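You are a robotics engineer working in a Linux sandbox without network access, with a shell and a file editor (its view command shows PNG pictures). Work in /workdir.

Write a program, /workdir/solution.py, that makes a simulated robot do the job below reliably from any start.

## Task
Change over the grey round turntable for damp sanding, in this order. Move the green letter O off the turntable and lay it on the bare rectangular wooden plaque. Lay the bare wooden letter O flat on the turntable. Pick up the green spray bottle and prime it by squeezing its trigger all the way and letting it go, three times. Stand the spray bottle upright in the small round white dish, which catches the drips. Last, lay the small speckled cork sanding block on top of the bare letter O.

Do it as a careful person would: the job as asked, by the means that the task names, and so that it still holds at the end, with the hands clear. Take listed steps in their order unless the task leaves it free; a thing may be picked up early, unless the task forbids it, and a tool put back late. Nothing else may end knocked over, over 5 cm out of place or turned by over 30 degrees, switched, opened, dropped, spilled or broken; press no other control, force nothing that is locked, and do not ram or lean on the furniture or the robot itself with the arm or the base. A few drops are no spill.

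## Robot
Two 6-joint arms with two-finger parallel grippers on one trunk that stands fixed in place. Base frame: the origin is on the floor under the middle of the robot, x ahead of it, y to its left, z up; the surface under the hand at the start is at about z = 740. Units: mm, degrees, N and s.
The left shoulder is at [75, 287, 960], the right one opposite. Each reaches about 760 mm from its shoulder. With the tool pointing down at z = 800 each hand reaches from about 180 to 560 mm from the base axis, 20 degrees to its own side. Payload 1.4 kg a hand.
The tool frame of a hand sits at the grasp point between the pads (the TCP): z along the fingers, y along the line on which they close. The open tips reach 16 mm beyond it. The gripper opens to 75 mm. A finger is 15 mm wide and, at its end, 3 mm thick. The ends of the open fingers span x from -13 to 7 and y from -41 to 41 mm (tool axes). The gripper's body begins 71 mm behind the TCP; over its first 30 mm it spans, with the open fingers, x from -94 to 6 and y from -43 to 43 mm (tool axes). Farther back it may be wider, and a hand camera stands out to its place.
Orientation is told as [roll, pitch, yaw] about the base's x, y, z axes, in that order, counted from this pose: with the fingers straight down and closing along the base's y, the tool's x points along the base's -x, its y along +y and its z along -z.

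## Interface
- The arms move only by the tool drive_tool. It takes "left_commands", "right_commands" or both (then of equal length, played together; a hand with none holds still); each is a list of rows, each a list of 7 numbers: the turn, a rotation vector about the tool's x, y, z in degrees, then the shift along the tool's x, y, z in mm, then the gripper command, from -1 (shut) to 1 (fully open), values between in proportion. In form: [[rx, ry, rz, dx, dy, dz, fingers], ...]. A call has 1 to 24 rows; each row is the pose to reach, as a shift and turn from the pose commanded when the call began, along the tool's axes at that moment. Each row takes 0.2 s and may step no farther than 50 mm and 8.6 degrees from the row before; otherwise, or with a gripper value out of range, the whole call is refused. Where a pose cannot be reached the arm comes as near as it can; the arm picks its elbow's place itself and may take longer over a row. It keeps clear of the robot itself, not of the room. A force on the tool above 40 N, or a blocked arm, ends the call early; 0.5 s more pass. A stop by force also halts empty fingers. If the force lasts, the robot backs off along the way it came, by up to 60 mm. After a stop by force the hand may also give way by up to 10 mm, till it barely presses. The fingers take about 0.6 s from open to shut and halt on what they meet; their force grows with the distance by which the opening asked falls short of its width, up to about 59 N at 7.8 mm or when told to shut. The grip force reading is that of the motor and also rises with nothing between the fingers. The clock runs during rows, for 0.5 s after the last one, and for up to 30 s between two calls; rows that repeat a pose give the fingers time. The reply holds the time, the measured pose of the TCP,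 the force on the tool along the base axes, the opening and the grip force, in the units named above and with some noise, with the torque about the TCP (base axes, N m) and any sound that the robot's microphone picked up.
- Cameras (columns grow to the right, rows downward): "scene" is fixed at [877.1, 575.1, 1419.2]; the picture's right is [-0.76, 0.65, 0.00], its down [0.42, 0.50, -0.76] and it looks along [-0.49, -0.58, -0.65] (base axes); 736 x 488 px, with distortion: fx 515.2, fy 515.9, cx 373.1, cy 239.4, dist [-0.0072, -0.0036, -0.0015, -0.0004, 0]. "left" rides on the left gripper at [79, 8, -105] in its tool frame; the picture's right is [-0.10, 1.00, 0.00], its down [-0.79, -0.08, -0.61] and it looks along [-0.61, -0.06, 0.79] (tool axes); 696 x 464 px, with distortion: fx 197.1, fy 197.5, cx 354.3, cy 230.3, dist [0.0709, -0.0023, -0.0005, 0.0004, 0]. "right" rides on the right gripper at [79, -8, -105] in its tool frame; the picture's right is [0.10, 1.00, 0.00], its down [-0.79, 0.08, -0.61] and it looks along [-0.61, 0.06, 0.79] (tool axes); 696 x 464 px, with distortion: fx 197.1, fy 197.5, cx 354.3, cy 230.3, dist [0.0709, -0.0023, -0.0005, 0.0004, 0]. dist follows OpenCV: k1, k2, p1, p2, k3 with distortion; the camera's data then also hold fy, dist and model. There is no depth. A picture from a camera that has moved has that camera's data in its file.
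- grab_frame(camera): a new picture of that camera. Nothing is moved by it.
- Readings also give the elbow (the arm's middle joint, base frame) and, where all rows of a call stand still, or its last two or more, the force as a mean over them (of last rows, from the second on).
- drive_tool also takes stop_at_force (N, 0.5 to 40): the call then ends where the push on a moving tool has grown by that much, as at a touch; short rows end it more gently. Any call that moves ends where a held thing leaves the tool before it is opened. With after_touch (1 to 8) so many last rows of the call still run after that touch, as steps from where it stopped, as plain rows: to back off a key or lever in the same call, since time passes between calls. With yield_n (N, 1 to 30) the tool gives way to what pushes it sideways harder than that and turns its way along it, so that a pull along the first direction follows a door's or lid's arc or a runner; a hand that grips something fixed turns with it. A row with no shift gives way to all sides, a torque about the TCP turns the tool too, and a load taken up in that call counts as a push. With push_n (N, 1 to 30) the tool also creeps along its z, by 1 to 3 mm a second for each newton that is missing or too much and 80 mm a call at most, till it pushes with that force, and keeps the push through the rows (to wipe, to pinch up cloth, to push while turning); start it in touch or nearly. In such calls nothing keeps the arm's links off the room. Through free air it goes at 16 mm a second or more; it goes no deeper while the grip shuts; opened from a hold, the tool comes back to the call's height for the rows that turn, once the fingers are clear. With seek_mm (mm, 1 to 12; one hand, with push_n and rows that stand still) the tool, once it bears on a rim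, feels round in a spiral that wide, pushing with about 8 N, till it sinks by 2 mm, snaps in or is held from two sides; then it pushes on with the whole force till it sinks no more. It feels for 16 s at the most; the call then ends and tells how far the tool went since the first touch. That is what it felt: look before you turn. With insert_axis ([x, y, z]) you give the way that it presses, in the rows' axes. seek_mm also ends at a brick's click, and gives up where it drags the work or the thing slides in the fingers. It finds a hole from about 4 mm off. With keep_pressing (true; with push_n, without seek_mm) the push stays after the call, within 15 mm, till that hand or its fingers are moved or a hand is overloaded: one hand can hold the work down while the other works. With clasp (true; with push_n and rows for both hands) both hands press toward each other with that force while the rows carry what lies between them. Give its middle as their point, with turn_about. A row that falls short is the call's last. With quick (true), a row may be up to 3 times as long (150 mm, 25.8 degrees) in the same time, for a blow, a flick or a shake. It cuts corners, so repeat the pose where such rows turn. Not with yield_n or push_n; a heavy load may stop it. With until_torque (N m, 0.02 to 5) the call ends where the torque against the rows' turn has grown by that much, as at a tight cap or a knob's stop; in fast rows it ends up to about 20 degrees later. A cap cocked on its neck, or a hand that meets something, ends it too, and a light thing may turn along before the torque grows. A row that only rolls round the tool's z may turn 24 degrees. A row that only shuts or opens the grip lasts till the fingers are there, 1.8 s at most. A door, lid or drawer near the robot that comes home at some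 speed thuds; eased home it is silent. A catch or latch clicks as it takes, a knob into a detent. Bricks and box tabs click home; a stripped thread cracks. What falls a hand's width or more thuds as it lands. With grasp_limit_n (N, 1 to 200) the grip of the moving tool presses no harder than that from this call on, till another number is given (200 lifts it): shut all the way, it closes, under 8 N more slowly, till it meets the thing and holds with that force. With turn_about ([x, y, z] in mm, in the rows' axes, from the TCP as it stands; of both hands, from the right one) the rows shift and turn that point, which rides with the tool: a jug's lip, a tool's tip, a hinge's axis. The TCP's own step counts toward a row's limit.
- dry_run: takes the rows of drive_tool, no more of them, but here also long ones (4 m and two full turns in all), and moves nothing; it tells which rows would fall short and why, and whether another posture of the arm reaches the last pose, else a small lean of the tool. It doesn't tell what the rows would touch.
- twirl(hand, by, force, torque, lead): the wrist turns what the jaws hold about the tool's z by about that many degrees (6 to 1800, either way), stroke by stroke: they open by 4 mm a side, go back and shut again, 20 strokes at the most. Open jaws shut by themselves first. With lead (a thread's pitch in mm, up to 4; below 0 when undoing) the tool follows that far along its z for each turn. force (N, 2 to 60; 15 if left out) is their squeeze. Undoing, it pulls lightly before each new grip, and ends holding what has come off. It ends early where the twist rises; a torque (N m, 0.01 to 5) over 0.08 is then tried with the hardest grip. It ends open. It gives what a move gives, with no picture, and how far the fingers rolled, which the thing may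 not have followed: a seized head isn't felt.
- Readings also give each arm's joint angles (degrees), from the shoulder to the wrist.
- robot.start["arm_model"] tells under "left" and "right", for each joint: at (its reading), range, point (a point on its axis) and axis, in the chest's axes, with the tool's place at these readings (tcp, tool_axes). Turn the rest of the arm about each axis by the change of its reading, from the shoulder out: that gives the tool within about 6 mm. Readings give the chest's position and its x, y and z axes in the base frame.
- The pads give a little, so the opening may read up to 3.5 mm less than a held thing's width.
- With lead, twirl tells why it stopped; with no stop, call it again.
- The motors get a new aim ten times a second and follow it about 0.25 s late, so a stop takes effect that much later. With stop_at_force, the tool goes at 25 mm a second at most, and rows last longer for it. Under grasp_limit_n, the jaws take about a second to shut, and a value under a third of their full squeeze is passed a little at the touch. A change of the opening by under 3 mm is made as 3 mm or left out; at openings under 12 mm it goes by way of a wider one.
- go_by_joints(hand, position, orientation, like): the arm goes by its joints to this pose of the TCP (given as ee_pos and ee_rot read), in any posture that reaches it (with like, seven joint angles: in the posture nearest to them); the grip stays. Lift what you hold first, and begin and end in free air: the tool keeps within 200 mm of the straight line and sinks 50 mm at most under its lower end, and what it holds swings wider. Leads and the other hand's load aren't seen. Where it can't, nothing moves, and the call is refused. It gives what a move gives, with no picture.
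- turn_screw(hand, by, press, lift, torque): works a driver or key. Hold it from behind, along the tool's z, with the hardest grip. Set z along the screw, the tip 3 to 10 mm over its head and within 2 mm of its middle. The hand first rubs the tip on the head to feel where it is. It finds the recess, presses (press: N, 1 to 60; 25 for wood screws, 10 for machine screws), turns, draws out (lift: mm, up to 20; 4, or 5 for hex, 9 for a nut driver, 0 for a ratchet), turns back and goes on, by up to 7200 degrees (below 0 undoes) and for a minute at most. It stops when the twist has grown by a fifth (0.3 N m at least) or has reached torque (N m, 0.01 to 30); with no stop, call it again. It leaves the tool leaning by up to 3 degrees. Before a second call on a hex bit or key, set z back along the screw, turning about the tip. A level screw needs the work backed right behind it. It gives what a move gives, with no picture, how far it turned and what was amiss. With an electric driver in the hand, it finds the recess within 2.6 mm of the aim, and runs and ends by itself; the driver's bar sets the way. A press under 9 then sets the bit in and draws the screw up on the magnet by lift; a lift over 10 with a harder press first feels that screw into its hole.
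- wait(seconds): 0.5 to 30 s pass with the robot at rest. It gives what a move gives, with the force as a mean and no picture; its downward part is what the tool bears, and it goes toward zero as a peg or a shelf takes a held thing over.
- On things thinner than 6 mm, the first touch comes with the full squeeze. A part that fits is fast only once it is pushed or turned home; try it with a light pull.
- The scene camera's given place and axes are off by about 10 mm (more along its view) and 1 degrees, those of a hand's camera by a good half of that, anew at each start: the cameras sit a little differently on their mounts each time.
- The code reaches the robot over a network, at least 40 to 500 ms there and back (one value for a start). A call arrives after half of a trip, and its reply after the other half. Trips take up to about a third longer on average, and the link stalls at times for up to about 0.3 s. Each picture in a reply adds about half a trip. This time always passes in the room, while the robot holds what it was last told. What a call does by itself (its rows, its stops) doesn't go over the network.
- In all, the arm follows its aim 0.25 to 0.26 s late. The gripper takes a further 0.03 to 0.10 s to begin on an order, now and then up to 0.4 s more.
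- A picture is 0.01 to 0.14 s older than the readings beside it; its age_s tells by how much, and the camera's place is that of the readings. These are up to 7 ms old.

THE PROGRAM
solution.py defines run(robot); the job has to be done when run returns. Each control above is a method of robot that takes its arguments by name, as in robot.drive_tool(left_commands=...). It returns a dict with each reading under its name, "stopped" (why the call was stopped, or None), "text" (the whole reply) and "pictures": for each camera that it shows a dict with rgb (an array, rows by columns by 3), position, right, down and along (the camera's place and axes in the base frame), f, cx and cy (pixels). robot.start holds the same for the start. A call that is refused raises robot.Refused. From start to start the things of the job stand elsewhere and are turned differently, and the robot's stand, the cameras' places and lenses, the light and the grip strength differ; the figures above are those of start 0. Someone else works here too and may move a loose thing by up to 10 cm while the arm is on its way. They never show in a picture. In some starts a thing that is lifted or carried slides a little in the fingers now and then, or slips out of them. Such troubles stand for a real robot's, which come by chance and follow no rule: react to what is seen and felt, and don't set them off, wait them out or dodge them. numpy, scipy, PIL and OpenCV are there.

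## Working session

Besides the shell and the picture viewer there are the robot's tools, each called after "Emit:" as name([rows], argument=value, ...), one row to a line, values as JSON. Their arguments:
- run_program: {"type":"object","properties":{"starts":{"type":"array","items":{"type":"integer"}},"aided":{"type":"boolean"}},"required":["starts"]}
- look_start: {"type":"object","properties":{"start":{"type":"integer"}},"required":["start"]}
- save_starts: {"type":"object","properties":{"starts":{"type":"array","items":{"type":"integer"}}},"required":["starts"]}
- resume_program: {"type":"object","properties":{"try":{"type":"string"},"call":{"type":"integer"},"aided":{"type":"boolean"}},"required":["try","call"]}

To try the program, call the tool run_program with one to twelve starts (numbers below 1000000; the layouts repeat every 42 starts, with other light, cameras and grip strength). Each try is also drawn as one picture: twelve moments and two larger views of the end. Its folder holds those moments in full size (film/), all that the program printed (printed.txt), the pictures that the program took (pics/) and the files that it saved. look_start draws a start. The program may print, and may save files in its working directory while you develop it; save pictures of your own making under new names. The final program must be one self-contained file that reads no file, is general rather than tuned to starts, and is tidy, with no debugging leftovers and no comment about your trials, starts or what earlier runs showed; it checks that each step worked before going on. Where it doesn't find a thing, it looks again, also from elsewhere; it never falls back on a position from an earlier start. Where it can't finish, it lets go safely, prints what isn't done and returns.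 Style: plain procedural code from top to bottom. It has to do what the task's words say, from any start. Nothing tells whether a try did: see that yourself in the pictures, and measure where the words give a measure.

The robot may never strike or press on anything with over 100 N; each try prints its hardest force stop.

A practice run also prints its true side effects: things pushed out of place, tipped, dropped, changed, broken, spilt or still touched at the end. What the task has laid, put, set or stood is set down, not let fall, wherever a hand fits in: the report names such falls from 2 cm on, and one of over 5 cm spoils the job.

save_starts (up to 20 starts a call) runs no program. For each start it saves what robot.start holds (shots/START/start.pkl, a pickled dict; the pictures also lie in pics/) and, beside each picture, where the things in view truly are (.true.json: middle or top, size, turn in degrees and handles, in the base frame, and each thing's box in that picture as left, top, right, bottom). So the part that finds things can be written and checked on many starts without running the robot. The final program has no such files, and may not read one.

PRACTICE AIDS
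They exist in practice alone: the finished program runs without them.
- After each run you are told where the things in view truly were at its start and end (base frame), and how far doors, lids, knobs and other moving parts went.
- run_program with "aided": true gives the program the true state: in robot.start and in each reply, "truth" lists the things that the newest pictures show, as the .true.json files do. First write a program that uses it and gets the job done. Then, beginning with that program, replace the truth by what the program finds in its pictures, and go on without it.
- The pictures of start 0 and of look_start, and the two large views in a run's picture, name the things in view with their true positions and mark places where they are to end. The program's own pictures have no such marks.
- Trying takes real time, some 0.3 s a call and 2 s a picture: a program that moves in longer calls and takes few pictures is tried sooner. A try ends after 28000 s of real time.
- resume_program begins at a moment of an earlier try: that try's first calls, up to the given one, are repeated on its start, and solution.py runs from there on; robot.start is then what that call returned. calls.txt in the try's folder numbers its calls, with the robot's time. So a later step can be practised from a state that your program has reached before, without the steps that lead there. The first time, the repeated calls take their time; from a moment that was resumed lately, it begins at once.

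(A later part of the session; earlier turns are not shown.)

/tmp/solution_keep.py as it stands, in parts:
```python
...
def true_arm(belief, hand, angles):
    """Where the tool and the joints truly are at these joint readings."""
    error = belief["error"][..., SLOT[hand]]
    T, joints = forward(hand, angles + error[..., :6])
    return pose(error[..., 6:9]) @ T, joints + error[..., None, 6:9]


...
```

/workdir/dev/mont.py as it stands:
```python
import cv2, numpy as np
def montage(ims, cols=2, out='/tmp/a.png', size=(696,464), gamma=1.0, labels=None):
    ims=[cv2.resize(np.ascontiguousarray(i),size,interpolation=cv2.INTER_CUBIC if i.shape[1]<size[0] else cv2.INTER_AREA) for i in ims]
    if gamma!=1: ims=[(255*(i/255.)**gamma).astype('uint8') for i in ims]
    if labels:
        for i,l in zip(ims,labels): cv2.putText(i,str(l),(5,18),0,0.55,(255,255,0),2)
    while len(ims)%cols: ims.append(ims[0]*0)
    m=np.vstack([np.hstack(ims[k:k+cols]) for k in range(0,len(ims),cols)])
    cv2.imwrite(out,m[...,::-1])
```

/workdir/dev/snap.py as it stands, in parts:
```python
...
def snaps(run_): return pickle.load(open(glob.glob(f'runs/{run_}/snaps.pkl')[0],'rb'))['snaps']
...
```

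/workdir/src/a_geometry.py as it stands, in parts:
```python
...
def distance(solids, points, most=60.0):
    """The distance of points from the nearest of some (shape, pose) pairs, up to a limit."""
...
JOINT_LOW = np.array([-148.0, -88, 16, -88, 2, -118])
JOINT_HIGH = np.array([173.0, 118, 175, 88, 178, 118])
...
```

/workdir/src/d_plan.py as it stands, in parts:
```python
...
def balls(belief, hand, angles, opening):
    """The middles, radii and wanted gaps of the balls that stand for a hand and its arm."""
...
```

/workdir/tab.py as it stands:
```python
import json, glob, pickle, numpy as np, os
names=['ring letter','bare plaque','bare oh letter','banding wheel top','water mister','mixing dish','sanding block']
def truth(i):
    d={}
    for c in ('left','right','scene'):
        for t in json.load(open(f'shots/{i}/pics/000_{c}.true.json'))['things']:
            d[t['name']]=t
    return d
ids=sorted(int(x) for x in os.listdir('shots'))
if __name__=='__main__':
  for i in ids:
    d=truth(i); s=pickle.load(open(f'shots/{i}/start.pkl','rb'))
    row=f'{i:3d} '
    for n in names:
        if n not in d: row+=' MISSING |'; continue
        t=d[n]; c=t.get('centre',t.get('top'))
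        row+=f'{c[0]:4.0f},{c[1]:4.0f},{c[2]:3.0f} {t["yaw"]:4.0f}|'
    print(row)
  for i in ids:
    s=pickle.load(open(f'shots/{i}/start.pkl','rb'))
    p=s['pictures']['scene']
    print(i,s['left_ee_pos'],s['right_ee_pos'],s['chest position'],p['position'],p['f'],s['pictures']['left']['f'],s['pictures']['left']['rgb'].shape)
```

```bash
cd /workdir; cat dev/lg.sh; W=170 dev/lg.sh 029_start42 0 330 | cut -c1-190 | head -150
```

```text
#!/bin/sh
# usage: lg.sh run from to [all]
f=$(ls /workdir/runs/$1/log.txt)
awk -v a=${2:-0} -v b=${3:-9999} '$1>=a && $1<=b' $f | { if [ -n "$4" ]; then grep -v '< route'; else grep -v -e '< route' -e '< lift' -e '< glide' -e '< locate' -e '< get_clear' | awk '$3!="drive" || /stopped|sound/'; fi; } | sed -e 's/  */ /g' -e "s/'//g" -e 's/ [0-9]\.[0-9]s$//' -e 's/\[ /[/g' | cut -c1-${W:-170}
 0 0.0 look#0 scene tur gre bot bar dis pla blo | tur gre bot bar dis pla blo | (7,-3,0) 13.3s
 3 21.4 < travel [left] [508.3 339.2 1145. ] h5 t72 miss [0.8 0.2 -0.1]
 7 27.1 < travel [left] [449.7 525. 1145. ] h30 t72 miss [-3.6 -2.5 0.3]
 9 28.4 < calibrate [left] [1.4 0.5 23.6 -0. 0.2 0.1] [6.5 6.6]
 12 36.9 < travel [right] [508.3 -339.2 1145. ] h-5 t72 miss [2.2 -1.3 -2.8]
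 14 38.1 < calibrate [right] [0.9 0.7 -0.1 -0. 0.2 0.1] [8.3 4. ]
 14 38.1 look#1 left tur gre bot bar dis pla blo | tur gre bot bar dis pla blo | (4,-3,0) pla(3,3,-0)
 14 38.1 look#2 right gre dis pla | tur gre bot bar dis pla blo | (3,-2,0) pla(3,1,-1)
 16 51.9 < travel [left] [406.5 180.8 1020.9] h-26 t34 miss [-1.9 0.9 -3.6]
 18 53.1 look#3 left dis | tur gre bot bar dis pla blo | (3,-2,0)
 20 59.4 < travel [right] [315.7 -138.4 1022.8] h35 t37 miss [-0.7 1.6 1.3]
 22 60.6 look#4 right | tur gre bot dis pla blo | (4,-1,0)
 24 65.2 < travel [left] [295.1 44.7 1015.9] h-70 t35 miss [0.1 0.8 0.4]
 26 66.5 look#5 left | tur gre bot bar pla blo | (4,-2,0)
 28 73.3 < travel [right] [233.6 -506.8 1050. ] h-50 t20 miss [-0.6 2.5 -0.4]
 30 74.5 look#6 scene | tur gre bot bar dis pla blo | (4,-2,0)
 30 74.5 look#7 left | |
 30 74.5 look#8 right | |
 30 74.5 look#9 scene | tur gre bot bar dis pla blo | (4,-2,0)
 30 74.5 look#10 left | tur gre bot bar dis pla blo | (3,-3,0)
 30 74.5 look#11 right | tur gre bot bar dis pla blo | (3,-2,0)
 30 74.5 look#12 left | tur gre bot bar dis pla blo | (3,-2,0)
 30 74.5 look#13 right | tur gre bot dis pla blo | (3,-2,0)
 30 74.5 look#14 left | tur gre bot bar pla blo | (4,-2,0)
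 30 74.5 look#15 scene | tur gre bot bar dis pla blo | (4,-2,0)
 32 80.0 look#16 scene pla gre | tur gre bot bar dis pla blo | (4,-2,0)
 32 80.0 < plan [green O] cost 18.2 right [632.3 -123.9 827. ] h-35 t56 spot False
 32 80.0 < plan [green O] cost 18.2 right [632.3 -123.9 827. ] h-35 t56 spot False
 35 91.2 < travel [left] [233.6 506.8 1050. ] h50 t20 miss [-1.1 -0.2 -1.1]
 38 100.4 < travel [right] [632.3 -123.9 887. ] h-35 t56 miss [0.3 0.5 4.3]
 41 103.0 look#17 right gre | tur gre pla | (4,-2,0)
 44 106.5 look#18 right gre | tur gre pla | (4,-2,0)
 44 106.5 < home_in [right] miss [-1.1 1.1 -2.1] 0.3deg
 48 115.7 drive r 9 [633.5 -114.2 895.2] w 0.0 f 45.4 [-0.9 -1.1 0.1] stopped in row 9 (right hand): the held thing left the tool; the comma 
 48 115.7 !! lift RuntimeError(the green O slipped out of the right hand)
 48 115.7 !! pick RuntimeError(the green O slipped out of the right hand)
 50 116.9 look#19 scene pla gre | tur gre bot bar dis pla blo | JUMP [gre] (2,-2,0) WHEEL 2.3
 50 116.9 < plan [green O] cost 26.3 right [622.9 -111.6 827.9] h-0 t56 spot False
 50 116.9 < plan [green O] cost 22.9 right [622.9 -111.6 827.9] h-0 t56 spot False
 50 116.9 < plan [green O] cost 26.3 right [622.9 -111.6 827.9] h-0 t56 spot False
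 52 126.7 < travel [right] [622.9 -111.6 887.9] h-0 t56 miss [0.5 0.2 -0.5]
 55 129.8 look#20 right gre | tur gre pla | (2,-2,0)
 58 133.1 look#21 right gre | tur gre pla | (2,-2,0)
 58 133.1 < home_in [right] miss [-1.2 -2. -5.6] 0.4deg
 63 143.3 look#22 right gre | gre pla | (2,-2,0) gre(-4,-3,0 t4/2)
 63 143.3 < pick [right, green O]
 65 149.8 < travel [right] [658.5 32.7 846.8] h26 t56 miss [-0.7 1.8 -4.5]
 67 151.0 look#23 right gre pla | gre pla | JUMP [gre] (2,-3,0) gre(-0,-0,0 t28/28)
 69 154.4 look#24 scene pla | tur gre bot bar dis pla blo | (2,-2,0) gre(0,-0,0 t28/28)
 69 154.4 < set_down [right, green O, plaque] False
 72 165.1 < travel [right] [472.1 -22.5 837.4] h-54 t28 miss [-2.5 1.6 -2.9]
 74 166.3 look#25 right gre | tur gre bar pla blo | (2,-2,0) gre(-1,-1,0 t0/0)
 76 168.3 look#26 scene | tur gre bot bar dis pla blo | (2,-2,-0) gre(-1,-1,-0 t0/0)
 79 171.7 look#27 right gre | tur gre bar pla | (2,-3,-0) gre(-0,-3,-1 t5/4)
 83 176.3 look#28 right gre | tur gre bar pla | (2,-2,-0) gre(0,-4,-1 t4/3)
 87 181.2 look#29 right gre | tur gre bar pla blo | (1,-2,-0) gre(-0,-3,-1 t3/2)
 88 183.3 !! home_in RuntimeError(the right hand did not come in line with the green O)
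 88 183.3 !! set_down RuntimeError(the right hand did not come in line with the green O)
 88 183.3 < set_down [right, green O, plaque] False
 90 188.2 < travel [right] [472.7 -22.7 836.8] h-55 t28 miss [-0. 0.3 -3.3]
 92 189.4 look#30 right gre | tur gre bar pla blo | (3,-2,-0) gre(-1,-3,-0 t1/0) bar(-1,-3,0)
 94 191.6 look#31 scene | tur gre bot bar dis pla blo | (3,-2,-0) gre(-1,-2,-1 t1/1)
 97 194.9 look#32 right gre | tur gre bar pla | (1,-4,0) gre(-1,-0,-1 t5/4) pla(2,3,-0)
101 199.5 look#33 right gre | tur gre bar pla | (2,-3,0) gre(-2,-0,-0 t4/4) pla(2,3,-0)
105 204.0 look#34 right gre | tur gre bar pla blo | (2,-4,0) gre(-1,-0,-0 t3/3) pla(2,4,-0)
106 206.1 !! home_in RuntimeError(the right hand did not come in line with the green O)
106 206.1 !! set_down RuntimeError(the right hand did not come in line with the green O)
106 206.1 < set_down [right, green O, plaque] False
108 211.2 < travel [right] [473.1 -22.9 836.6] h-55 t28 miss [0.9 0.8 -0.8]
110 212.4 look#35 right gre | tur gre bar pla | (2,-2,0) gre(-0,-3,-0 t5/6) bar(-1,-3,0) pla(2,3,-0)
112 214.6 look#36 scene | tur gre bot bar dis pla blo | (2,-2,0) gre(-1,-2,-1 t5/5)
115 217.9 look#37 right gre | tur gre bar pla blo | (2,-2,-0) gre(-1,-4,-0 t3/3) bar(-2,-3,-0)
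119 222.3 look#38 right gre | tur gre bar pla blo | (2,-2,-0) gre(-2,-3,-0 t2/2) bar(-2,-4,-0) bot(-3,3,1 t2/0)
120 224.4 < home_in [right] miss [5.3 3. 4.7] 1.5deg
121 226.9 !! set_down RuntimeError(the green O met something before it was down)
122 229.7 < set_down [right, green O, plaque] False
124 234.6 drive r 13 [425.3 -18. 908.1] w 0.0 f 45.4 [-3. -2.7 -1.7] stopped in row 11 (right hand): the held thing left the tool; the comm 
124 234.6 !! travel RuntimeError(the green O slipped out of the right hand)
124 234.6 !! set_down RuntimeError(the green O slipped out of the right hand)
127 238.4 look#39 scene pla gre | tur gre bot bar dis pla | JUMP [gre] (2,-3,0) blo(-77,-28,739)
127 238.4 < plan [green O] cost 44.7 right [268.2 -63.1 772. ] h129 t15 spot [405. 70. 740.]
127 238.4 < plan [green O] cost 41.1 right [268.2 -63.1 772. ] h129 t15 spot [440. 70. 740.]
127 238.4 < plan [green O] cost 44.7 right [268.2 -63.1 772. ] h129 t15 spot [405. 70. 740.]
130 256.8 < travel [right] [268.2 -63.1 832. ] h129 t15 miss [-0.2 -0.2 0.2]
133 260.0 look#40 right gre | gre | (2,-3,0) blo(-77,-28,739)
136 263.7 look#41 right gre | gre | (2,-2,0) blo(-77,-28,739)
136 263.7 < home_in [right] miss [-0.1 1.3 -1.2] 0.3deg
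142 273.6 look#42 right gre | gre | (2,-2,0) gre(-1,0,0 t1/1) bar(-2,-3,-0) blo(-77,-29,739)
142 273.6 < pick [right, green O]
144 280.0 < travel [right] [364.1 104.8 830.9] h58 t15 miss [-2.4 -0.8 0.7]
146 281.2 look#43 right gre | gre bot pla | (2,-2,0) gre(0,1,0 t0/0) bar(-2,-3,-0) blo(-77,-28,739)
148 283.2 look#44 scene | tur gre bot bar dis pla | (2,-2,0) gre(0,1,-0 t0/0) bar(-2,-3,-0) blo(-77,-28,739)
151 286.9 look#45 right gre | gre pla | (3,-3,0) gre(1,0,0 t0/0) blo(-77,-28,739)
151 286.9 < home_in [right] miss [0.6 -1.7 -4. ] 0.4deg
158 299.2 look#46 right gre | gre bot dis pla | (3,-3,1) blo(-77,-28,739)
158 299.2 < set_down [right, green O] True
160 301.3 look#47 scene gre | tur gre bot bar dis pla | (2,-2,1) blo(-77,-28,738)
160 301.3 < plan [green O] cost 20.8 right [406.5 126.4 769.9] h-14 t56 spot False
162 309.3 < travel [right] [406.5 126.4 829.9] h-14 t56 miss [-1. -1.1 -1.6]
165 311.7 look#48 right gre | tur gre bot pla | (2,-2,1) blo(-77,-28,738)
168 315.5 look#49 right gre | tur gre bot | (2,-3,1) blo(-77,-28,738)
168 315.5 < home_in [right] miss [0.6 -1. -4.1] 0.3deg
173 326.1 look#50 right gre | gre bot dis | JUMP [gre] (3,-3,1) gre(0,-0,1 t15/15) blo(-77,-28,738)
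173 326.1 < pick [right, green O]
176 336.0 < travel [right] [640.5 23.9 846.9] h27 t49 miss [-2.6 0.1 -2.7]
178 337.2 look#51 right gre pla | tur gre dis pla | (3,-3,0) gre(1,0,-0 t7/7) blo(-78,-28,739)
181 340.4 look#52 scene pla | tur gre bot bar dis pla | (3,-2,0) gre(0,0,-1 t7/6) blo(-77,-28,739)
184 345.3 look#53 right gre pla | tur gre pla | JUMP [pla] (2,-4,0) gre(1,0,-0 t7/7) pla(-42,-6,-0) blo(-77,-27,739)
184 345.3 !! home_in RuntimeError(the right hand did not come in line with the plaque)
184 345.3 !! set_down RuntimeError(the right hand did not come in line with the plaque)
187 355.2 < travel [right] [580.9 6.8 850.1] h76 t41 miss [-1. -0.6 2.4]
189 356.4 look#54 right gre pla? | gre bot | (2,-3,0) gre(0,2,-1 t3/3) pla(-42,-7,-0) blo(-77,-28,739)
192 360.3 look#55 scene pla | tur gre bot bar dis pla | JUMP [pla] (3,-3,0) gre(0,-0,-1 t3/3) blo(-77,-28,739)
194 367.4 < travel [right] [639.1 21.4 848.1] h32 t46 miss [-4. 2.3 -2.4]
196 368.6 look#56 right gre pla | tur gre dis pla | (3,-3,0) gre(0,-1,-0 t7/8) blo(-78,-28,739)
199 372.3 look#57 scene pla | tur gre bot bar dis pla | (2,-3,0) gre(-0,-1,-1 t7/7) blo(-77,-28,739)
203 378.6 look#58 right gre pla | tur gre dis pla | (3,-3,0) gre(0,-1,0 t8/8) blo(-78,-27,739)
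203 378.6 < home_in [right] miss [-2. -0.9 -0.5] 0.2deg
212 394.1 look#59 right gre | tur gre dis pla | (2,-2,0) blo(-77,-28,739)
212 394.1 < set_down [right, green O, plaque] True 10.3s
214 396.8 look#60 scene pla gre | tur gre bot bar dis pla | (2,-2,0) blo(-77,-28,739)
216 399.3 look#61 scene tur bar | tur gre bot bar dis pla | (2,-2,0) blo(-77,-28,739)
216 399.3 < plan [bare O] cost 0.0 right [376.1 -233.9 765.7] h95 t27 spot False
216 399.3 < plan [bare O] cost 0.0 right [376.1 -233.9 765.7] h95 t27 spot False
218 409.1 < travel [right] [376.1 -233.9 825.7] h95 t27 miss [1.1 0.3 -0.1]
221 411.5 look#62 right bar | tur gre bar | (2,-2,0) blo(-77,-28,739)
224 415.5 look#63 right bar | tur gre bar | (2,-2,0) blo(-77,-28,739)
224 415.5 < home_in [right] miss [0.2 -0.4 -0. ] 0.1deg
229 424.5 look#64 right bar | tur gre bar | (2,-2,0) bar(-1,0,0 t1/1) blo(-77,-28,739)
229 424.5 < pick [right, bare O]
231 432.6 < travel [right] [596.4 -205.2 884.6] h10 t27 miss [1.3 -1.9 1.4]
233 433.8 look#65 right bar tur | tur bar dis | (3,-2,0) bar(0,-0,-0 t1/0) blo(-77,-28,739)
235 435.9 look#66 scene tur | tur gre bot bar dis pla | (3,-2,0) bar(-1,-0,-0 t1/1) blo(-77,-28,739)
238 440.0 look#67 right bar tur | tur bar dis | (3,-2,0) bar(-0,-1,-1 t0/0) blo(-77,-28,739)
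238 440.0 < home_in [right] miss [0.2 1.3 -1.6] 0.1deg
245 451.3 look#68 right bar | tur gre bar dis | (3,-2,1) blo(-77,-28,739)
245 451.3 < set_down [right, bare O, turntable] True
247 454.0 look#69 scene tur bar | tur gre bot bar dis pla | (3,-2,0) blo(-77,-28,739)
249 456.6 look#70 scene dis bot | tur gre bot bar dis pla | (2,-2,0) blo(-77,-28,739)
249 456.6 < plan [bottle] cost 0.9 left [525.2 79.7 953.7] h-29 t50 spot False
252 467.0 < travel [right] [233.6 -506.8 1050. ] h-50 t20 miss [-0.9 0. -1.6]
255 474.7 < travel [left] [472.8 108.6 1003.7] h-29 t50 miss [-0.4 0.3 0.2]
258 477.0 look#71 left bot | tur gre bot bar pla | (3,-3,0)
261 480.7 look#72 left bot | tur gre bot bar pla | (3,-2,0)
261 480.7 < home_in [left] miss [-2.3 0.2 -1.6] 0.3deg
266 490.1 look#73 scene bot | tur gre bot bar dis pla | (3,-2,0) bot(0,1,2 t2/2)
266 490.1 < pick [left, bottle]
268 495.2 < travel [left] [551.6 119.8 1010.5] h-2 t51 miss [-4.5 2.7 -5.3]
270 496.4 look#74 scene bot | tur gre bot bar dis pla | (3,-2,0) bot(1,2,2 t2/2)
274 509.6 < travel [right] [550.1 59.4 934.4] h90 t97 miss [-0.4 0.3 2.7]
```

View /workdir/runs/029_start42/film.png

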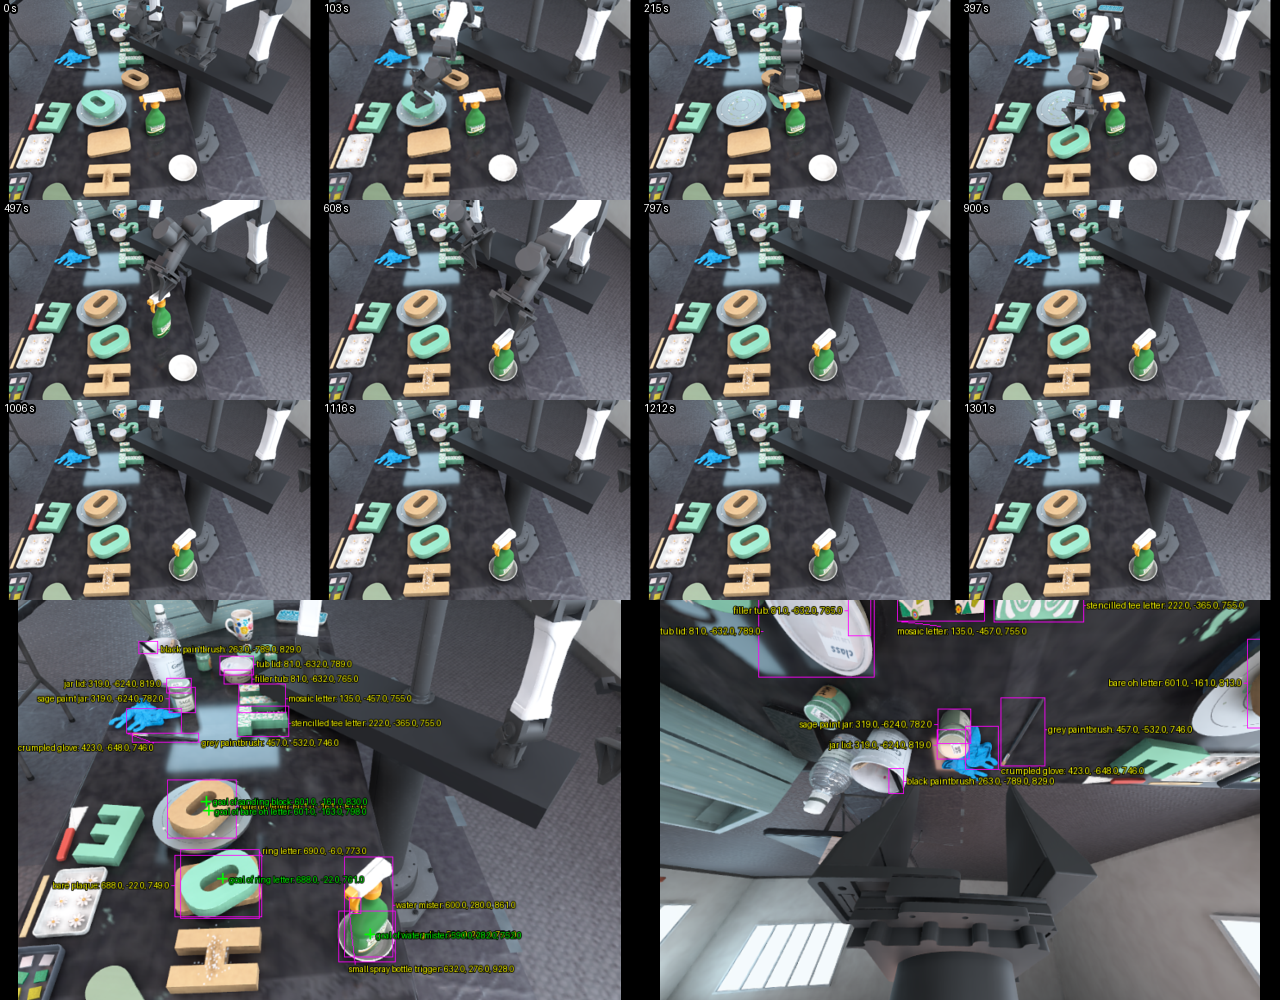

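```bash
cd /workdir; W=200 dev/lg.sh 029_start42 41 130 all | grep -v '^.* < plan'; echo; W=200 dev/lg.sh 029_start46 0 999 | grep -B12 -A12 slipped | head -60
```

```text
 41 103.0 look#17 right gre | tur gre pla | (4,-2,0)
 42 105.2 drive r 4 [629.5 -118.6 861.3] w 64.0 f 0.1 [-9.5 -5.9 0.2] 
 42 105.2 < glide [right] miss [-1.5 1.1 -2.7] 0.2deg
 44 106.5 look#18 right gre | tur gre pla | (4,-2,0)
 44 106.5 < home_in [right] miss [-1.1 1.1 -2.1] 0.3deg
 45 109.7 drive r 9 [629.8 -122.3 826.3] w 64.0 f 0.1 [-10.3 -6.9 2. ] 
 45 109.7 < glide [right] miss [-0.9 -2.5 -2.7] 0.7deg
 46 110.6 drive r 1 [628.9 -118.9 828.5] w 64.0 f 0.1 [11.7 6.8 -2.7] 
 46 110.6 < glide [right] miss [-1.9 0.9 -0.5] 0.5deg
 47 112.5 drive r 2 [630. -116.6 840. ] w 42.6 f 58.2 [2.4 2.4 0.6] 
 48 115.7 drive r 9 [633.5 -114.2 895.2] w 0.0 f 45.4 [-0.9 -1.1 0.1] stopped in row 9 (right hand): the held thing left the tool; the comma 
 48 115.7 !! lift RuntimeError(the green O slipped out of the right hand)
 48 115.7 !! pick RuntimeError(the green O slipped out of the right hand)
 48 115.7 < get_clear []
 50 116.9 look#19 scene pla gre | tur gre bot bar dis pla blo | JUMP [gre] (2,-2,0) WHEEL 2.3
 50 116.9 < locate [plaque, green O]
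 52 126.7 drive r 8 [622.3 -106.9 888. ] w 0.0 f 45.2 [9.2 4.5 -1.2] 
 52 126.7 < travel [right] [622.9 -111.6 887.9] h-0 t56 miss [0.5 0.2 -0.5]
 53 128.6 drive r 2 [622. -106.2 886.5] w 64.0 f 0.1 [-0.9 -0.4 -0.1] 
 55 129.8 look#20 right gre | tur gre pla | (2,-2,0)
 56 131.9 drive r 3 [621. -111.1 857.8] w 64.0 f 0.1 [3.8 2.8 0.7] 
 56 131.9 < glide [right] miss [-1.1 -2.3 -5.7] 0.4deg
 58 133.1 look#21 right gre | tur gre pla | (2,-2,0)
 58 133.1 < home_in [right] miss [-1.2 -2. -5.6] 0.4deg
 59 137.5 drive r 8 [620.9 -109.6 826.9] w 64.0 f 0.0 [-1.2 -0.3 1.9] 
 59 137.5 < glide [right] miss [-1.7 -0.2 -1.4] 0.4deg
 60 139.4 drive r 2 [621.8 -109.7 828. ] w 43.9 f 58.6 [0.7 0.1 2.6] 
 61 142.1 drive r 10 [617.5 -108.8 870.6] w 42.9 f 53.7 [0.3 0.6 -4.7] 
 61 142.1 < lift [right]
 63 143.3 look#22 right gre | gre pla | (2,-2,0) gre(-4,-3,0 t4/2)
 63 143.3 < pick [right, green O]
 65 149.8 drive r 12 [658.6 39.2 844.1] w 40.3 f 55.7 [-12.6 -7.1 -1.5] 
 65 149.8 < travel [right] [658.5 32.7 846.8] h26 t56 miss [-0.7 1.8 -4.5]
 67 151.0 look#23 right gre pla | gre pla | JUMP [gre] (2,-3,0) gre(-0,-0,0 t28/28)
 69 154.4 look#24 scene pla | tur gre bot bar dis pla blo | (2,-2,0) gre(0,-0,0 t28/28)
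 69 154.4 < locate [plaque]
 69 154.4 < set_down [right, green O, plaque] False
 71 163.5 drive r 24 [468.8 -61.2 911.9] w 40.3 f 55.5 [-8.6 -7.5 -5.1] 
 72 165.1 drive r 4 [471.8 -17. 836.2] w 40.3 f 55.6 [-11.1 -9.8 -1.9] 
 72 165.1 < travel [right] [472.1 -22.5 837.4] h-54 t28 miss [-2.5 1.6 -2.9]
 74 166.3 look#25 right gre | tur gre bar pla blo | (2,-2,0) gre(-1,-1,0 t0/0)
 76 168.3 look#26 scene | tur gre bot bar dis pla blo | (2,-2,-0) gre(-1,-1,-0 t0/0)
 76 168.3 < locate []
 77 170.5 drive r 4 [484.8 -8.6 821.6] w 40.3 f 55.3 [5.4 4.8 1.1] 
 77 170.5 < glide [right] miss [12.7 11.4 9.6] 4.1deg
 79 171.7 look#27 right gre | tur gre bar pla | (2,-3,-0) gre(-0,-3,-1 t5/4)
 80 174.0 drive r 3 [480.2 -11.9 821.8] w 40.3 f 55.2 [2.2 1.5 2.5] 
 80 174.0 < glide [right] miss [8. 8.5 9.9] 2.9deg
 81 175.1 drive r 2 [480.9 -12.4 822. ] w 40.3 f 55.3 [7.4 5.8 2.8] 
 81 175.1 < glide [right] miss [8.7 8. 10.1] 3.2deg
 83 176.3 look#28 right gre | tur gre bar pla | (2,-2,-0) gre(0,-4,-1 t4/3)
 84 178.6 drive r 2 [480.7 -14. 822.8] w 40.3 f 54.9 [5.1 4.7 2.3] 
 84 178.6 < glide [right] miss [8.6 6.4 11.1] 2.6deg
 85 179.9 drive r 2 [477.3 -12.9 822.5] w 40.3 f 55.1 [-8.4 -7.4 1.7] 
 85 179.9 < glide [right] miss [5.2 7.5 10.7] 2.3deg
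 87 181.2 look#29 right gre | tur gre bar pla blo | (1,-2,-0) gre(-0,-3,-1 t3/2)
 88 183.3 drive r 2 [478.7 -12.2 821.5] w 40.3 f 55.2 [6.9 6.9 2.1] 
 88 183.3 < glide [right] miss [6.6 8.2 9.9] 3.2deg
 88 183.3 !! home_in RuntimeError(the right hand did not come in line with the green O)
 88 183.3 !! set_down RuntimeError(the right hand did not come in line with the green O)
 88 183.3 < get_clear []
 88 183.3 < set_down [right, green O, plaque] False
 90 188.2 drive r 13 [472. -20.1 835.4] w 40.3 f 55.3 [-1.4 -1.8 -1.5] 
 90 188.2 < travel [right] [472.7 -22.7 836.8] h-55 t28 miss [-0. 0.3 -3.3]
 92 189.4 look#30 right gre | tur gre bar pla blo | (3,-2,-0) gre(-1,-3,-0 t1/0) bar(-1,-3,0)
 94 191.6 look#31 scene | tur gre bot bar dis pla blo | (3,-2,-0) gre(-1,-2,-1 t1/1)
 94 191.6 < locate []
 95 193.7 drive r 3 [484.6 -9.2 822. ] w 40.3 f 56.0 [4.5 4.2 1.1] 
 95 193.7 < glide [right] miss [12.6 10.5 9.8] 4.1deg
 97 194.9 look#32 right gre | tur gre bar pla | (1,-4,0) gre(-1,-0,-1 t5/4) pla(2,3,-0)
 98 197.0 drive r 3 [481.2 -12.1 822.1] w 40.3 f 55.0 [3.7 3.2 2.7] 
 98 197.0 < glide [right] miss [10.6 7.3 10.9] 3.3deg
 99 198.3 drive r 3 [481.1 -10.9 821.9] w 40.3 f 55.3 [4.5 2.9 3.4] 
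 99 198.3 < glide [right] miss [10.5 8.5 10.7] 3.6deg
101 199.5 look#33 right gre | tur gre bar pla | (2,-3,0) gre(-2,-0,-0 t4/4) pla(2,3,-0)
102 201.6 drive r 3 [480. -12.3 821.4] w 40.3 f 55.3 [-1.4 -2.8 2.4] 
102 201.6 < glide [right] miss [9.7 6.9 10.4] 3.4deg
103 202.8 drive r 2 [478.2 -12.6 822.9] w 40.3 f 55.1 [1.9 0.7 2.1] 
103 202.8 < glide [right] miss [7.8 6.6 11.9] 2.6deg
105 204.0 look#34 right gre | tur gre bar pla blo | (2,-4,0) gre(-1,-0,-0 t3/3) pla(2,4,-0)
106 206.1 drive r 2 [479.6 -12. 822. ] w 40.3 f 55.3 [-2.8 -2.1 2.7] 
106 206.1 < glide [right] miss [9.5 7.2 11.1] 3.2deg
106 206.1 !! home_in RuntimeError(the right hand did not come in line with the green O)
106 206.1 !! set_down RuntimeError(the right hand did not come in line with the green O)
106 206.1 < get_clear []
106 206.1 < set_down [right, green O, plaque] False
108 211.2 drive r 13 [472.7 -19.5 837.1] w 39.6 f 51.6 [-4.5 -3.1 -2.3] 
108 211.2 < travel [right] [473.1 -22.9 836.6] h-55 t28 miss [0.9 0.8 -0.8]
110 212.4 look#35 right gre | tur gre bar pla | (2,-2,0) gre(-0,-3,-0 t5/6) bar(-1,-3,0) pla(2,3,-0)
112 214.6 look#36 scene | tur gre bot bar dis pla blo | (2,-2,0) gre(-1,-2,-1 t5/5)
112 214.6 < locate []
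113 216.7 drive r 3 [479.2 -11.1 820.5] w 39.6 f 51.5 [3.6 3.5 0.8] 
113 216.7 < glide [right] miss [6.2 8.8 4. ] 2.5deg
115 217.9 look#37 right gre | tur gre bar pla blo | (2,-2,-0) gre(-1,-4,-0 t3/3) bar(-2,-3,-0)
116 219.9 drive r 2 [479.5 -14.9 819.6] w 39.6 f 51.4 [-4.5 -2.3 0.9] 
116 219.9 < glide [right] miss [7.3 4.5 3.5] 1.8deg
117 221.1 drive r 2 [476.4 -14.6 821.3] w 39.6 f 51.2 [4.8 4.3 -0.2] 
117 221.1 < glide [right] miss [4.2 4.8 5.2] 1.6deg
119 222.3 look#38 right gre | tur gre bar pla blo | (2,-2,-0) gre(-2,-3,-0 t2/2) bar(-2,-4,-0) bot(-3,3,1 t2/0)
120 224.4 drive r 2 [477.1 -16.3 820.8] w 39.6 f 52.2 [4.3 4.2 1. ] 
120 224.4 < glide [right] miss [5.3 3. 4.7] 1.5deg
120 224.4 < home_in [right] miss [5.3 3. 4.7] 1.5deg
121 226.9 drive r 9 [493.4 -0.6 810.9] w 39.6 f 51.6 [-4.6 -3.7 3.5] 
121 226.9 < glide [right] miss [21.6 18.6 24.9] 7.4deg
121 226.9 !! set_down RuntimeError(the green O met something before it was down)
122 229.7 drive r 10 [476.7 -1.6 853. ] w 39.6 f 51.4 [-1.1 -0.5 -3.6] 
122 229.7 < lift [right]
122 229.7 < get_clear []
122 229.7 < set_down [right, green O, plaque] False
124 234.6 drive r 13 [425.3 -18. 908.1] w 0.0 f 45.4 [-3. -2.7 -1.7] stopped in row 11 (right hand): the held thing left the tool; the comm 
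124 234.6 !! travel RuntimeError(the green O slipped out of the right hand)
124 234.6 !! set_down RuntimeError(the green O slipped out of the right hand)
125 237.2 drive r 9 [414.1 -41. 951.6] w 0.0 f 45.4 [-8.2 -7.8 -3.9] 
125 237.2 < lift [right]
125 237.2 < get_clear []
127 238.4 look#39 scene pla gre | tur gre bot bar dis pla | JUMP [gre] (2,-3,0) blo(-77,-28,739)
127 238.4 < locate [plaque, green O]
129 251.5 drive r 24 [318.2 -59.7 896.7] w 0.0 f 45.3 [3.3 3.8 0.4] 
130 256.8 drive r 23 [266.8 -62.8 832.8] w 0.0 f 45.3 [3.4 2.8 0.1] 
130 256.8 < travel [right] [268.2 -63.1 832. ] h129 t15 miss [-0.2 -0.2 0.2]

143 270.8 < set_down [left, green O, plaque] True
146 273.7 look#41 scene pla gre | tur gre bot bar dis pla blo | (2,2,0) gre(2,-2,1)
148 275.5 look#42 scene tur bar | tur gre bot bar dis pla blo | (2,2,0)
148 275.5 < plan [bare O] cost 0.0 right [435.3 -181.4 765.3] h-14 t36 spot False
151 288.1 < travel [left] [233.6 506.8 1050. ] h50 t20 miss [-3.3 -0.5 0.2]
154 295.7 < travel [right] [435.3 -181.4 825.3] h-14 t36 miss [2.1 0. 1.8]
157 297.9 look#43 right bar | tur gre bar | (3,2,0)
160 301.6 look#44 right bar | tur gre bar dis | (3,2,0)
160 301.6 < home_in [right] miss [-0.4 1.4 -1.2] 0.3deg
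165 309.6 look#45 right bar | gre bar | (3,2,1) bar(-0,-4,0 t0/0)
165 309.6 < pick [right, bare O]
167 316.3 drive r 20 [592.3 -88.6 944.5] w 0.0 f 38.5 [1.9 1.4 -0.3] stopped in row 16 (right hand): the held thing left the tool; the comm 
167 316.3 !! travel RuntimeError(the bare O slipped out of the right hand)
167 316.3 !! set_down RuntimeError(the bare O slipped out of the right hand)
169 317.5 look#46 scene tur bar | tur gre bot bar dis pla blo | JUMP [bar] (2,-0,1) bar(1,-3,2) blo(-3,1,-2)
169 317.5 < plan [bare O] cost 0.0 right [627. -147.9 825.9] h12 t36 spot False
171 322.8 < travel [right] [627. -147.9 885.9] h12 t36 miss [1.3 1. 1. ]
174 325.4 look#47 right bar | tur gre bar dis | (1,-0,1) blo(-3,1,-2)
177 329.4 look#48 right bar | tur gre bar | (2,-0,1) blo(-3,1,-2)
177 329.4 < home_in [right] miss [1.4 -0.9 1.2] 0.4deg
183 340.3 look#49 right bar | tur bar | (1,0,1) bar(-0,-2,3 t1/1) blo(-3,1,-2)
183 340.3 < pick [right, bare O]
185 344.8 < travel [right] [633.1 -168.5 883.8] h11 t36 miss [-2.1 -2.2 -3.1]
187 346.0 look#50 right bar tur | tur bar | (2,0,1) bar(0,-2,3 t1/1) blo(-3,1,-2) tur(-1,-3,2)
189 348.8 look#51 scene tur | tur gre bot bar dis pla | (2,-0,1) bar(0,-1,1 t1/2) blo(-3,1,-2)
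192 351.9 look#52 right bar tur | tur bar | (1,0,1) bar(0,-0,1 t2/2) blo(-3,1,-2)
```

```bash
cd /workdir; cat dev/snap.py; python dev/snap.py 029_start42 22 23 25 27 38 39
```

```text
import sys; sys.path.insert(0,'dev')
from load import *
def snaps(run_): return pickle.load(open(glob.glob(f'runs/{run_}/snaps.pkl')[0],'rb'))['snaps']
def unpack(s):
    pic={**s['pic'],'rgb':cv2.imdecode(s['pic']['rgb'],1)}; import copy
    w=copy.deepcopy(s['world']); v=prepare(w,s['camera'],pic)
    return w,v,pic['rgb']
if __name__=='__main__':
    S=snaps(sys.argv[1]); ims=[]; ks=[int(k) for k in sys.argv[2:]]
    for k in ks:
        w,v,rgb=unpack(S[k]); ims.append(draw(w,S[k]['after'],v,rgb,THINGS+['finger','thumb']))
    montage(ims,2 if len(ims)<5 else 3,size=(900,600) if len(ims)<5 else (660,440),labels=ks)
```

View /tmp/a.png

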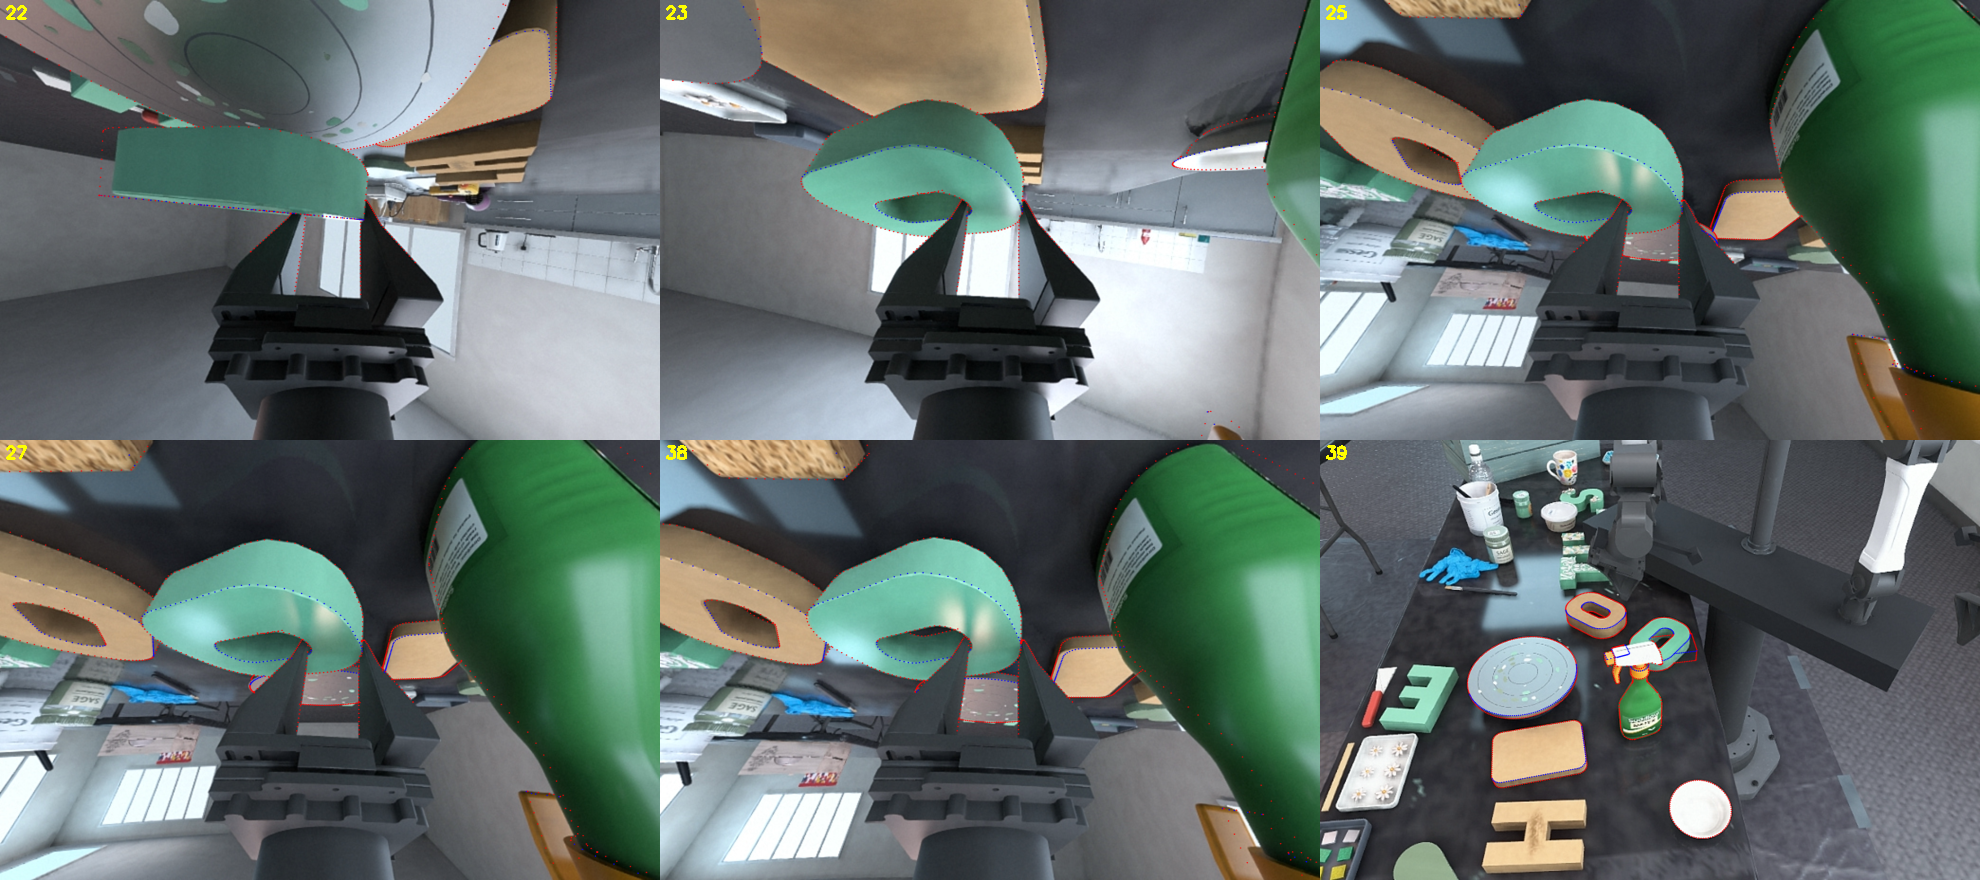

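```bash
cd /workdir; cat dev/t10.py | head -20; cat > dev/t15.py <<'E'
import sys; sys.path.insert(0,'dev')
from load import *
D=pickle.load(open('runs/029_start42/snaps.pkl','rb'))
np.set_printoptions(precision=1,suppress=True,linewidth=200)
for c,h,q0,q,aim,n,pl,fn in D['joints']:
    if 70<c<125: print(c,h,q,'lead',aim-q,fn)
print(JOINT_LOW,JOINT_HIGH)
S=D['snaps']; w=S[38]['world']; b=S[38]['after']
for c,h,q0,q,aim,n,pl,fn in D['joints']:
    if c in (77,119,120,121):
        pts,r,want=balls(b,h,q,40)
        for name,T in [('stand',np.eye(4))]+[(k,v) for k,v in b['place'].items() if not b['holder'][k]]:
            d=distance([(name,T)],pts,200)-r
            if d.min()<40: print(c,name,d.argmin(),d.min(),pts[d.argmin()])
        print(true_arm(b,h,q)[1])
E
python dev/t15.py; sed -n 1,266p src/a_geometry.py | grep -n "SHAPES" ; sed -n '/^SHAPES/,/^}/p' src/a_geometry.py
```

```text
import sys; sys.path.insert(0,'dev')
from snap import *
def world_at(run_,k):
    D=pickle.load(open(f'runs/{run_}/snaps.pkl','rb')); s=D['snaps'][k]; w={**s['world'],**D['maps'],'belief':s['after'],'dice':np.random.default_rng(0)}
    return w
if __name__=='__main__':
  for run_,k,name,target in [('011_start6',28,'bare O','turntable'),('011_start6',30,'bare O','turntable'),('011_start2',21,'green O','plaque'),('011_start0',45,'bottle','dish')]:
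    w=world_at(run_,k); hand=w['belief']['holder'][name]; g=inv(w['belief']['place'][name]); ends=goals(w,name,target,5)
    print(run_,k,'tool in thing',g[:3,3],'tilt %.0f'%np.degrees(np.arccos(-g[2,2])),len(ends[0]))
    for d in (-8,-4,0,4,8):
        g2=g@pose([0,0,0],turn('y',d)); c=laying_cost(w,hand,name,g2[None],ends)[0]
        T=ends[0]@g2; q,m=readings_for(w['belief'],hand,T); _,m2=readings_for(w['belief'],hand,raised(T,60)); ok=np.minimum(m,m2)>2
        kn=arm_gaps(w,hand,q,OPENINGS[name]-10,obstacles(w,name))[0]
        print('  ',d,'tilt %.0f'%np.degrees(np.arccos(-g2[2,2])),'cost %.1f'%c.min(),'reach',ok.sum(),'best margin %.0f'%np.minimum(m,m2).max(),'gap',kn[ok].min(1).max(initial=-99).round(1), kn[ok][kn[ok].min(1).argmax()].argmin() if ok.any() else '')
72 right [ 39.1  62.5  42.3  77.3 118.4  90.5] lead [-0.  -0.5  0.3  0.2  0.5 -0.3] travel
77 right [ 38.9  62.   46.6  69.3 118.3  90.4] lead [-0.3  0.7  1.1  2.9  0.4 -0. ] glide
80 right [ 38.8  61.8  46.9  70.4 117.9  90. ] lead [-0.4  1.8  1.5  3.6  0.4 -0.4] glide
81 right [ 38.8  61.5  47.4  69.9 118.   90.1] lead [-0.5  2.1  1.4  4.   1.  -0.1] glide
84 right [ 38.5  62.   46.2  71.1 117.7  89.6] lead [-0.4  1.8  0.5  3.   0.6 -0.1] glide
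85 right [ 39.   61.8  46.7  71.3 118.   90.1] lead [-0.1  2.   1.3  2.8  0.9 -0.2] glide
88 right [ 38.8  61.1  48.3  69.6 117.7  90. ] lead [-0.4  2.8  0.2  4.6  0.6 -0.4] glide
90 right [ 38.6  61.6  44.1  76.2 117.7  90.3] lead [-0.2  0.5 -2.1  1.6  1.2 -0.7] travel
95 right [ 38.9  62.1  46.2  69.8 118.4  90.8] lead [ 0.2  1.   1.3  2.6  1.2 -0.3] glide
98 right [ 38.8  61.9  46.7  70.5 118.   90.6] lead [-0.1  2.   1.7  3.8  0.4 -0.4] glide
99 right [ 38.9  61.7  47.1  70.  118.1  90.9] lead [ 0.2  2.2  1.5  4.3  0.9 -0.2] glide
102 right [ 38.8  61.6  47.4  70.2 117.9  90.8] lead [ 0.1  2.3  1.2  4.2  0.5 -0.7] glide
103 right [ 38.9  62.   46.2  71.6 118.   90.5] lead [ 0.2  1.9  2.3  2.8  1.  -0.5] glide
106 right [ 38.9  61.9  46.6  70.9 118.   90.8] lead [-0.   2.1  1.8  3.6  0.5 -0.2] glide
108 right [ 38.6  62.3  42.3  77.4 117.7  90.3] lead [-0.1  0.1 -0.9  0.8  1.2 -0.4] travel
113 right [ 37.4  62.5  45.1  71.4 113.1  88. ] lead [-0.6  0.4  0.8  1.9  0.1 -0.8] glide
116 right [ 36.6  62.6  45.1  71.6 112.   87.2] lead [-0.4  0.5  1.6  3.1  0.2 -0.4] glide
117 right [ 36.9  62.1  45.6  72.  112.   87.5] lead [ 0.1 -0.2  1.7  2.8  1.   0.1] glide
120 right [ 36.8  62.2  45.7  72.  112.3  87.6] lead [-0.1  0.4  1.7  2.8  0.8 -0. ] glide
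121 right [ 37.   61.4  49.6  62.8 112.   87.4] lead [ 0.   3.   1.6  4.8  0.4 -0.3] glide
122 right [ 38.1  57.4  47.6  70.6 112.1  88.4] lead [-0.1 -2.  -0.1  0.3  0.7 -0.1] lift
[-148.  -88.   16.  -88.    2. -118.] [173. 118. 175.  88. 178. 118.]
77 bottle 8 26.0 [486.9  25.2 898.8]
[[  74.8 -290.5  960.3]
 [ 257.6 -144.3 1082.4]
 [ 453.9   12.7 1061.1]
 [ 456.2   14.5  987.1]]
120 bottle 8 36.0 [487.4  13.6 899.3]
[[  75.2 -291.1  960.3]
 [ 263.7 -151.7 1081.8]
 [ 465.9   -2.  1063.7]
 [ 466.3   -1.7  989.7]]
121 bottle 8 23.0 [497.1  23.9 892. ]
[[  75.2 -291.1  960.3]
 [ 261.9 -152.  1084.8]
 [ 462.5   -2.5 1052.8]
 [ 469.1    2.5  979.2]]
144:        for piece in SHAPES[shape]:
162:        for piece in SHAPES[shape]:
174:    points = np.concatenate([skin(piece["rows"], step)[0].reshape(-1, 3) for piece in SHAPES[shape]])
186:SHAPES = {
SHAPES = {
    "turntable": [part(turned([(49, 110), (58, 110)]), "bright"), part(turned([(0, 76), (49, 76)]))],
    "green O": letter("mint"),
    "bottle": [
        part([(z, -a, a, -b, b, r) for z, a, b, r in
              [(0, 37, 22, 18), (5, 40.5, 25.5, 22), (74, 40.5, 25.5, 22), (82, 38.5, 24.5, 21), (100, 30, 21, 19),
               (130, 14.5, 13.5, 13.5), (138, 12.7, 12.7, 12.7), (161, 12.7, 12.7, 12.7)]], "green"),
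        part(turned([(161, 15.7), (181, 15.7)]), "orange"),
        part(turned([(181, 10), (192, 10)]), "orange"),
        part([(181, 30, 39, -13, 13, 3), (191, 15, 38, -13, 13, 3), (193, -10, 37.5, -13, 13, 3),
              (203, -45, 35.5, -13, 13, 3), (212, -45, 33, -13, 13, 3), (221, -45, 25, -13, 13, 3),
              (224, -45, -20, -12, 12, 3)], "white"),
        part([(205, -58, -45, -8, 8, 1), (221, -58, -45, -8, 8, 1)], "orange"),
        part([(154, -45, -39, -5, 5, 1), (175, -47.3, -39.5, -5.5, 5.5, 1), (200, -40, -31, -5.5, 5.5, 1)], "orange")],
    "bare O": letter("tan"),
    "dish": [part(turned([(0, 34), (8, 40), (18, 43), (24, 50), (27, 52)]), "white")],
    "plaque": [part(slab(0, 18, 85, 55, 18), "tan")],
    "block": [part(slab(0, 30, 55, 31, 4), "cork")],
    "finger": [part(FINGER[:3]), part(FINGER[2:], "dark", step=2)],
    "thumb": [part(MIRRORED[:3]), part(MIRRORED[2:], "dark", step=2)],
    "palm": [part([(z, -95, 6, -46, 46, 2) for z in (-102, -63)]), part(turned([(-200, 29), (-102, 29)], -44))],
    "camera": [part([(z, -20, 80, -8, 8, 2) for z in (-135, -119)]),
               part([(-141, 84, 88, -19, 19, 1), (-127, 73, 104, -19, 19, 1), (-110, 89, 93, -19, 19, 1)])],
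    "upper arm": [part(turned([(-35, 40), (295, 40)]))],
    "forearm": [part(turned([(-30, 45), (280, 45)]))],
    "wrist": [part(turned([(-20, 45), (105, 45)]))],
    "shoulder": [part(turned([(-100, 50), (0, 50)]))],
    "stand": [part([(z, -80, 160, -430, 430, 1) for z in (800, 860)]), part(turned([(860, 30), (1500, 30)], -20)),
              part(turned([(0, 70), (800, 70)]))],
}
```

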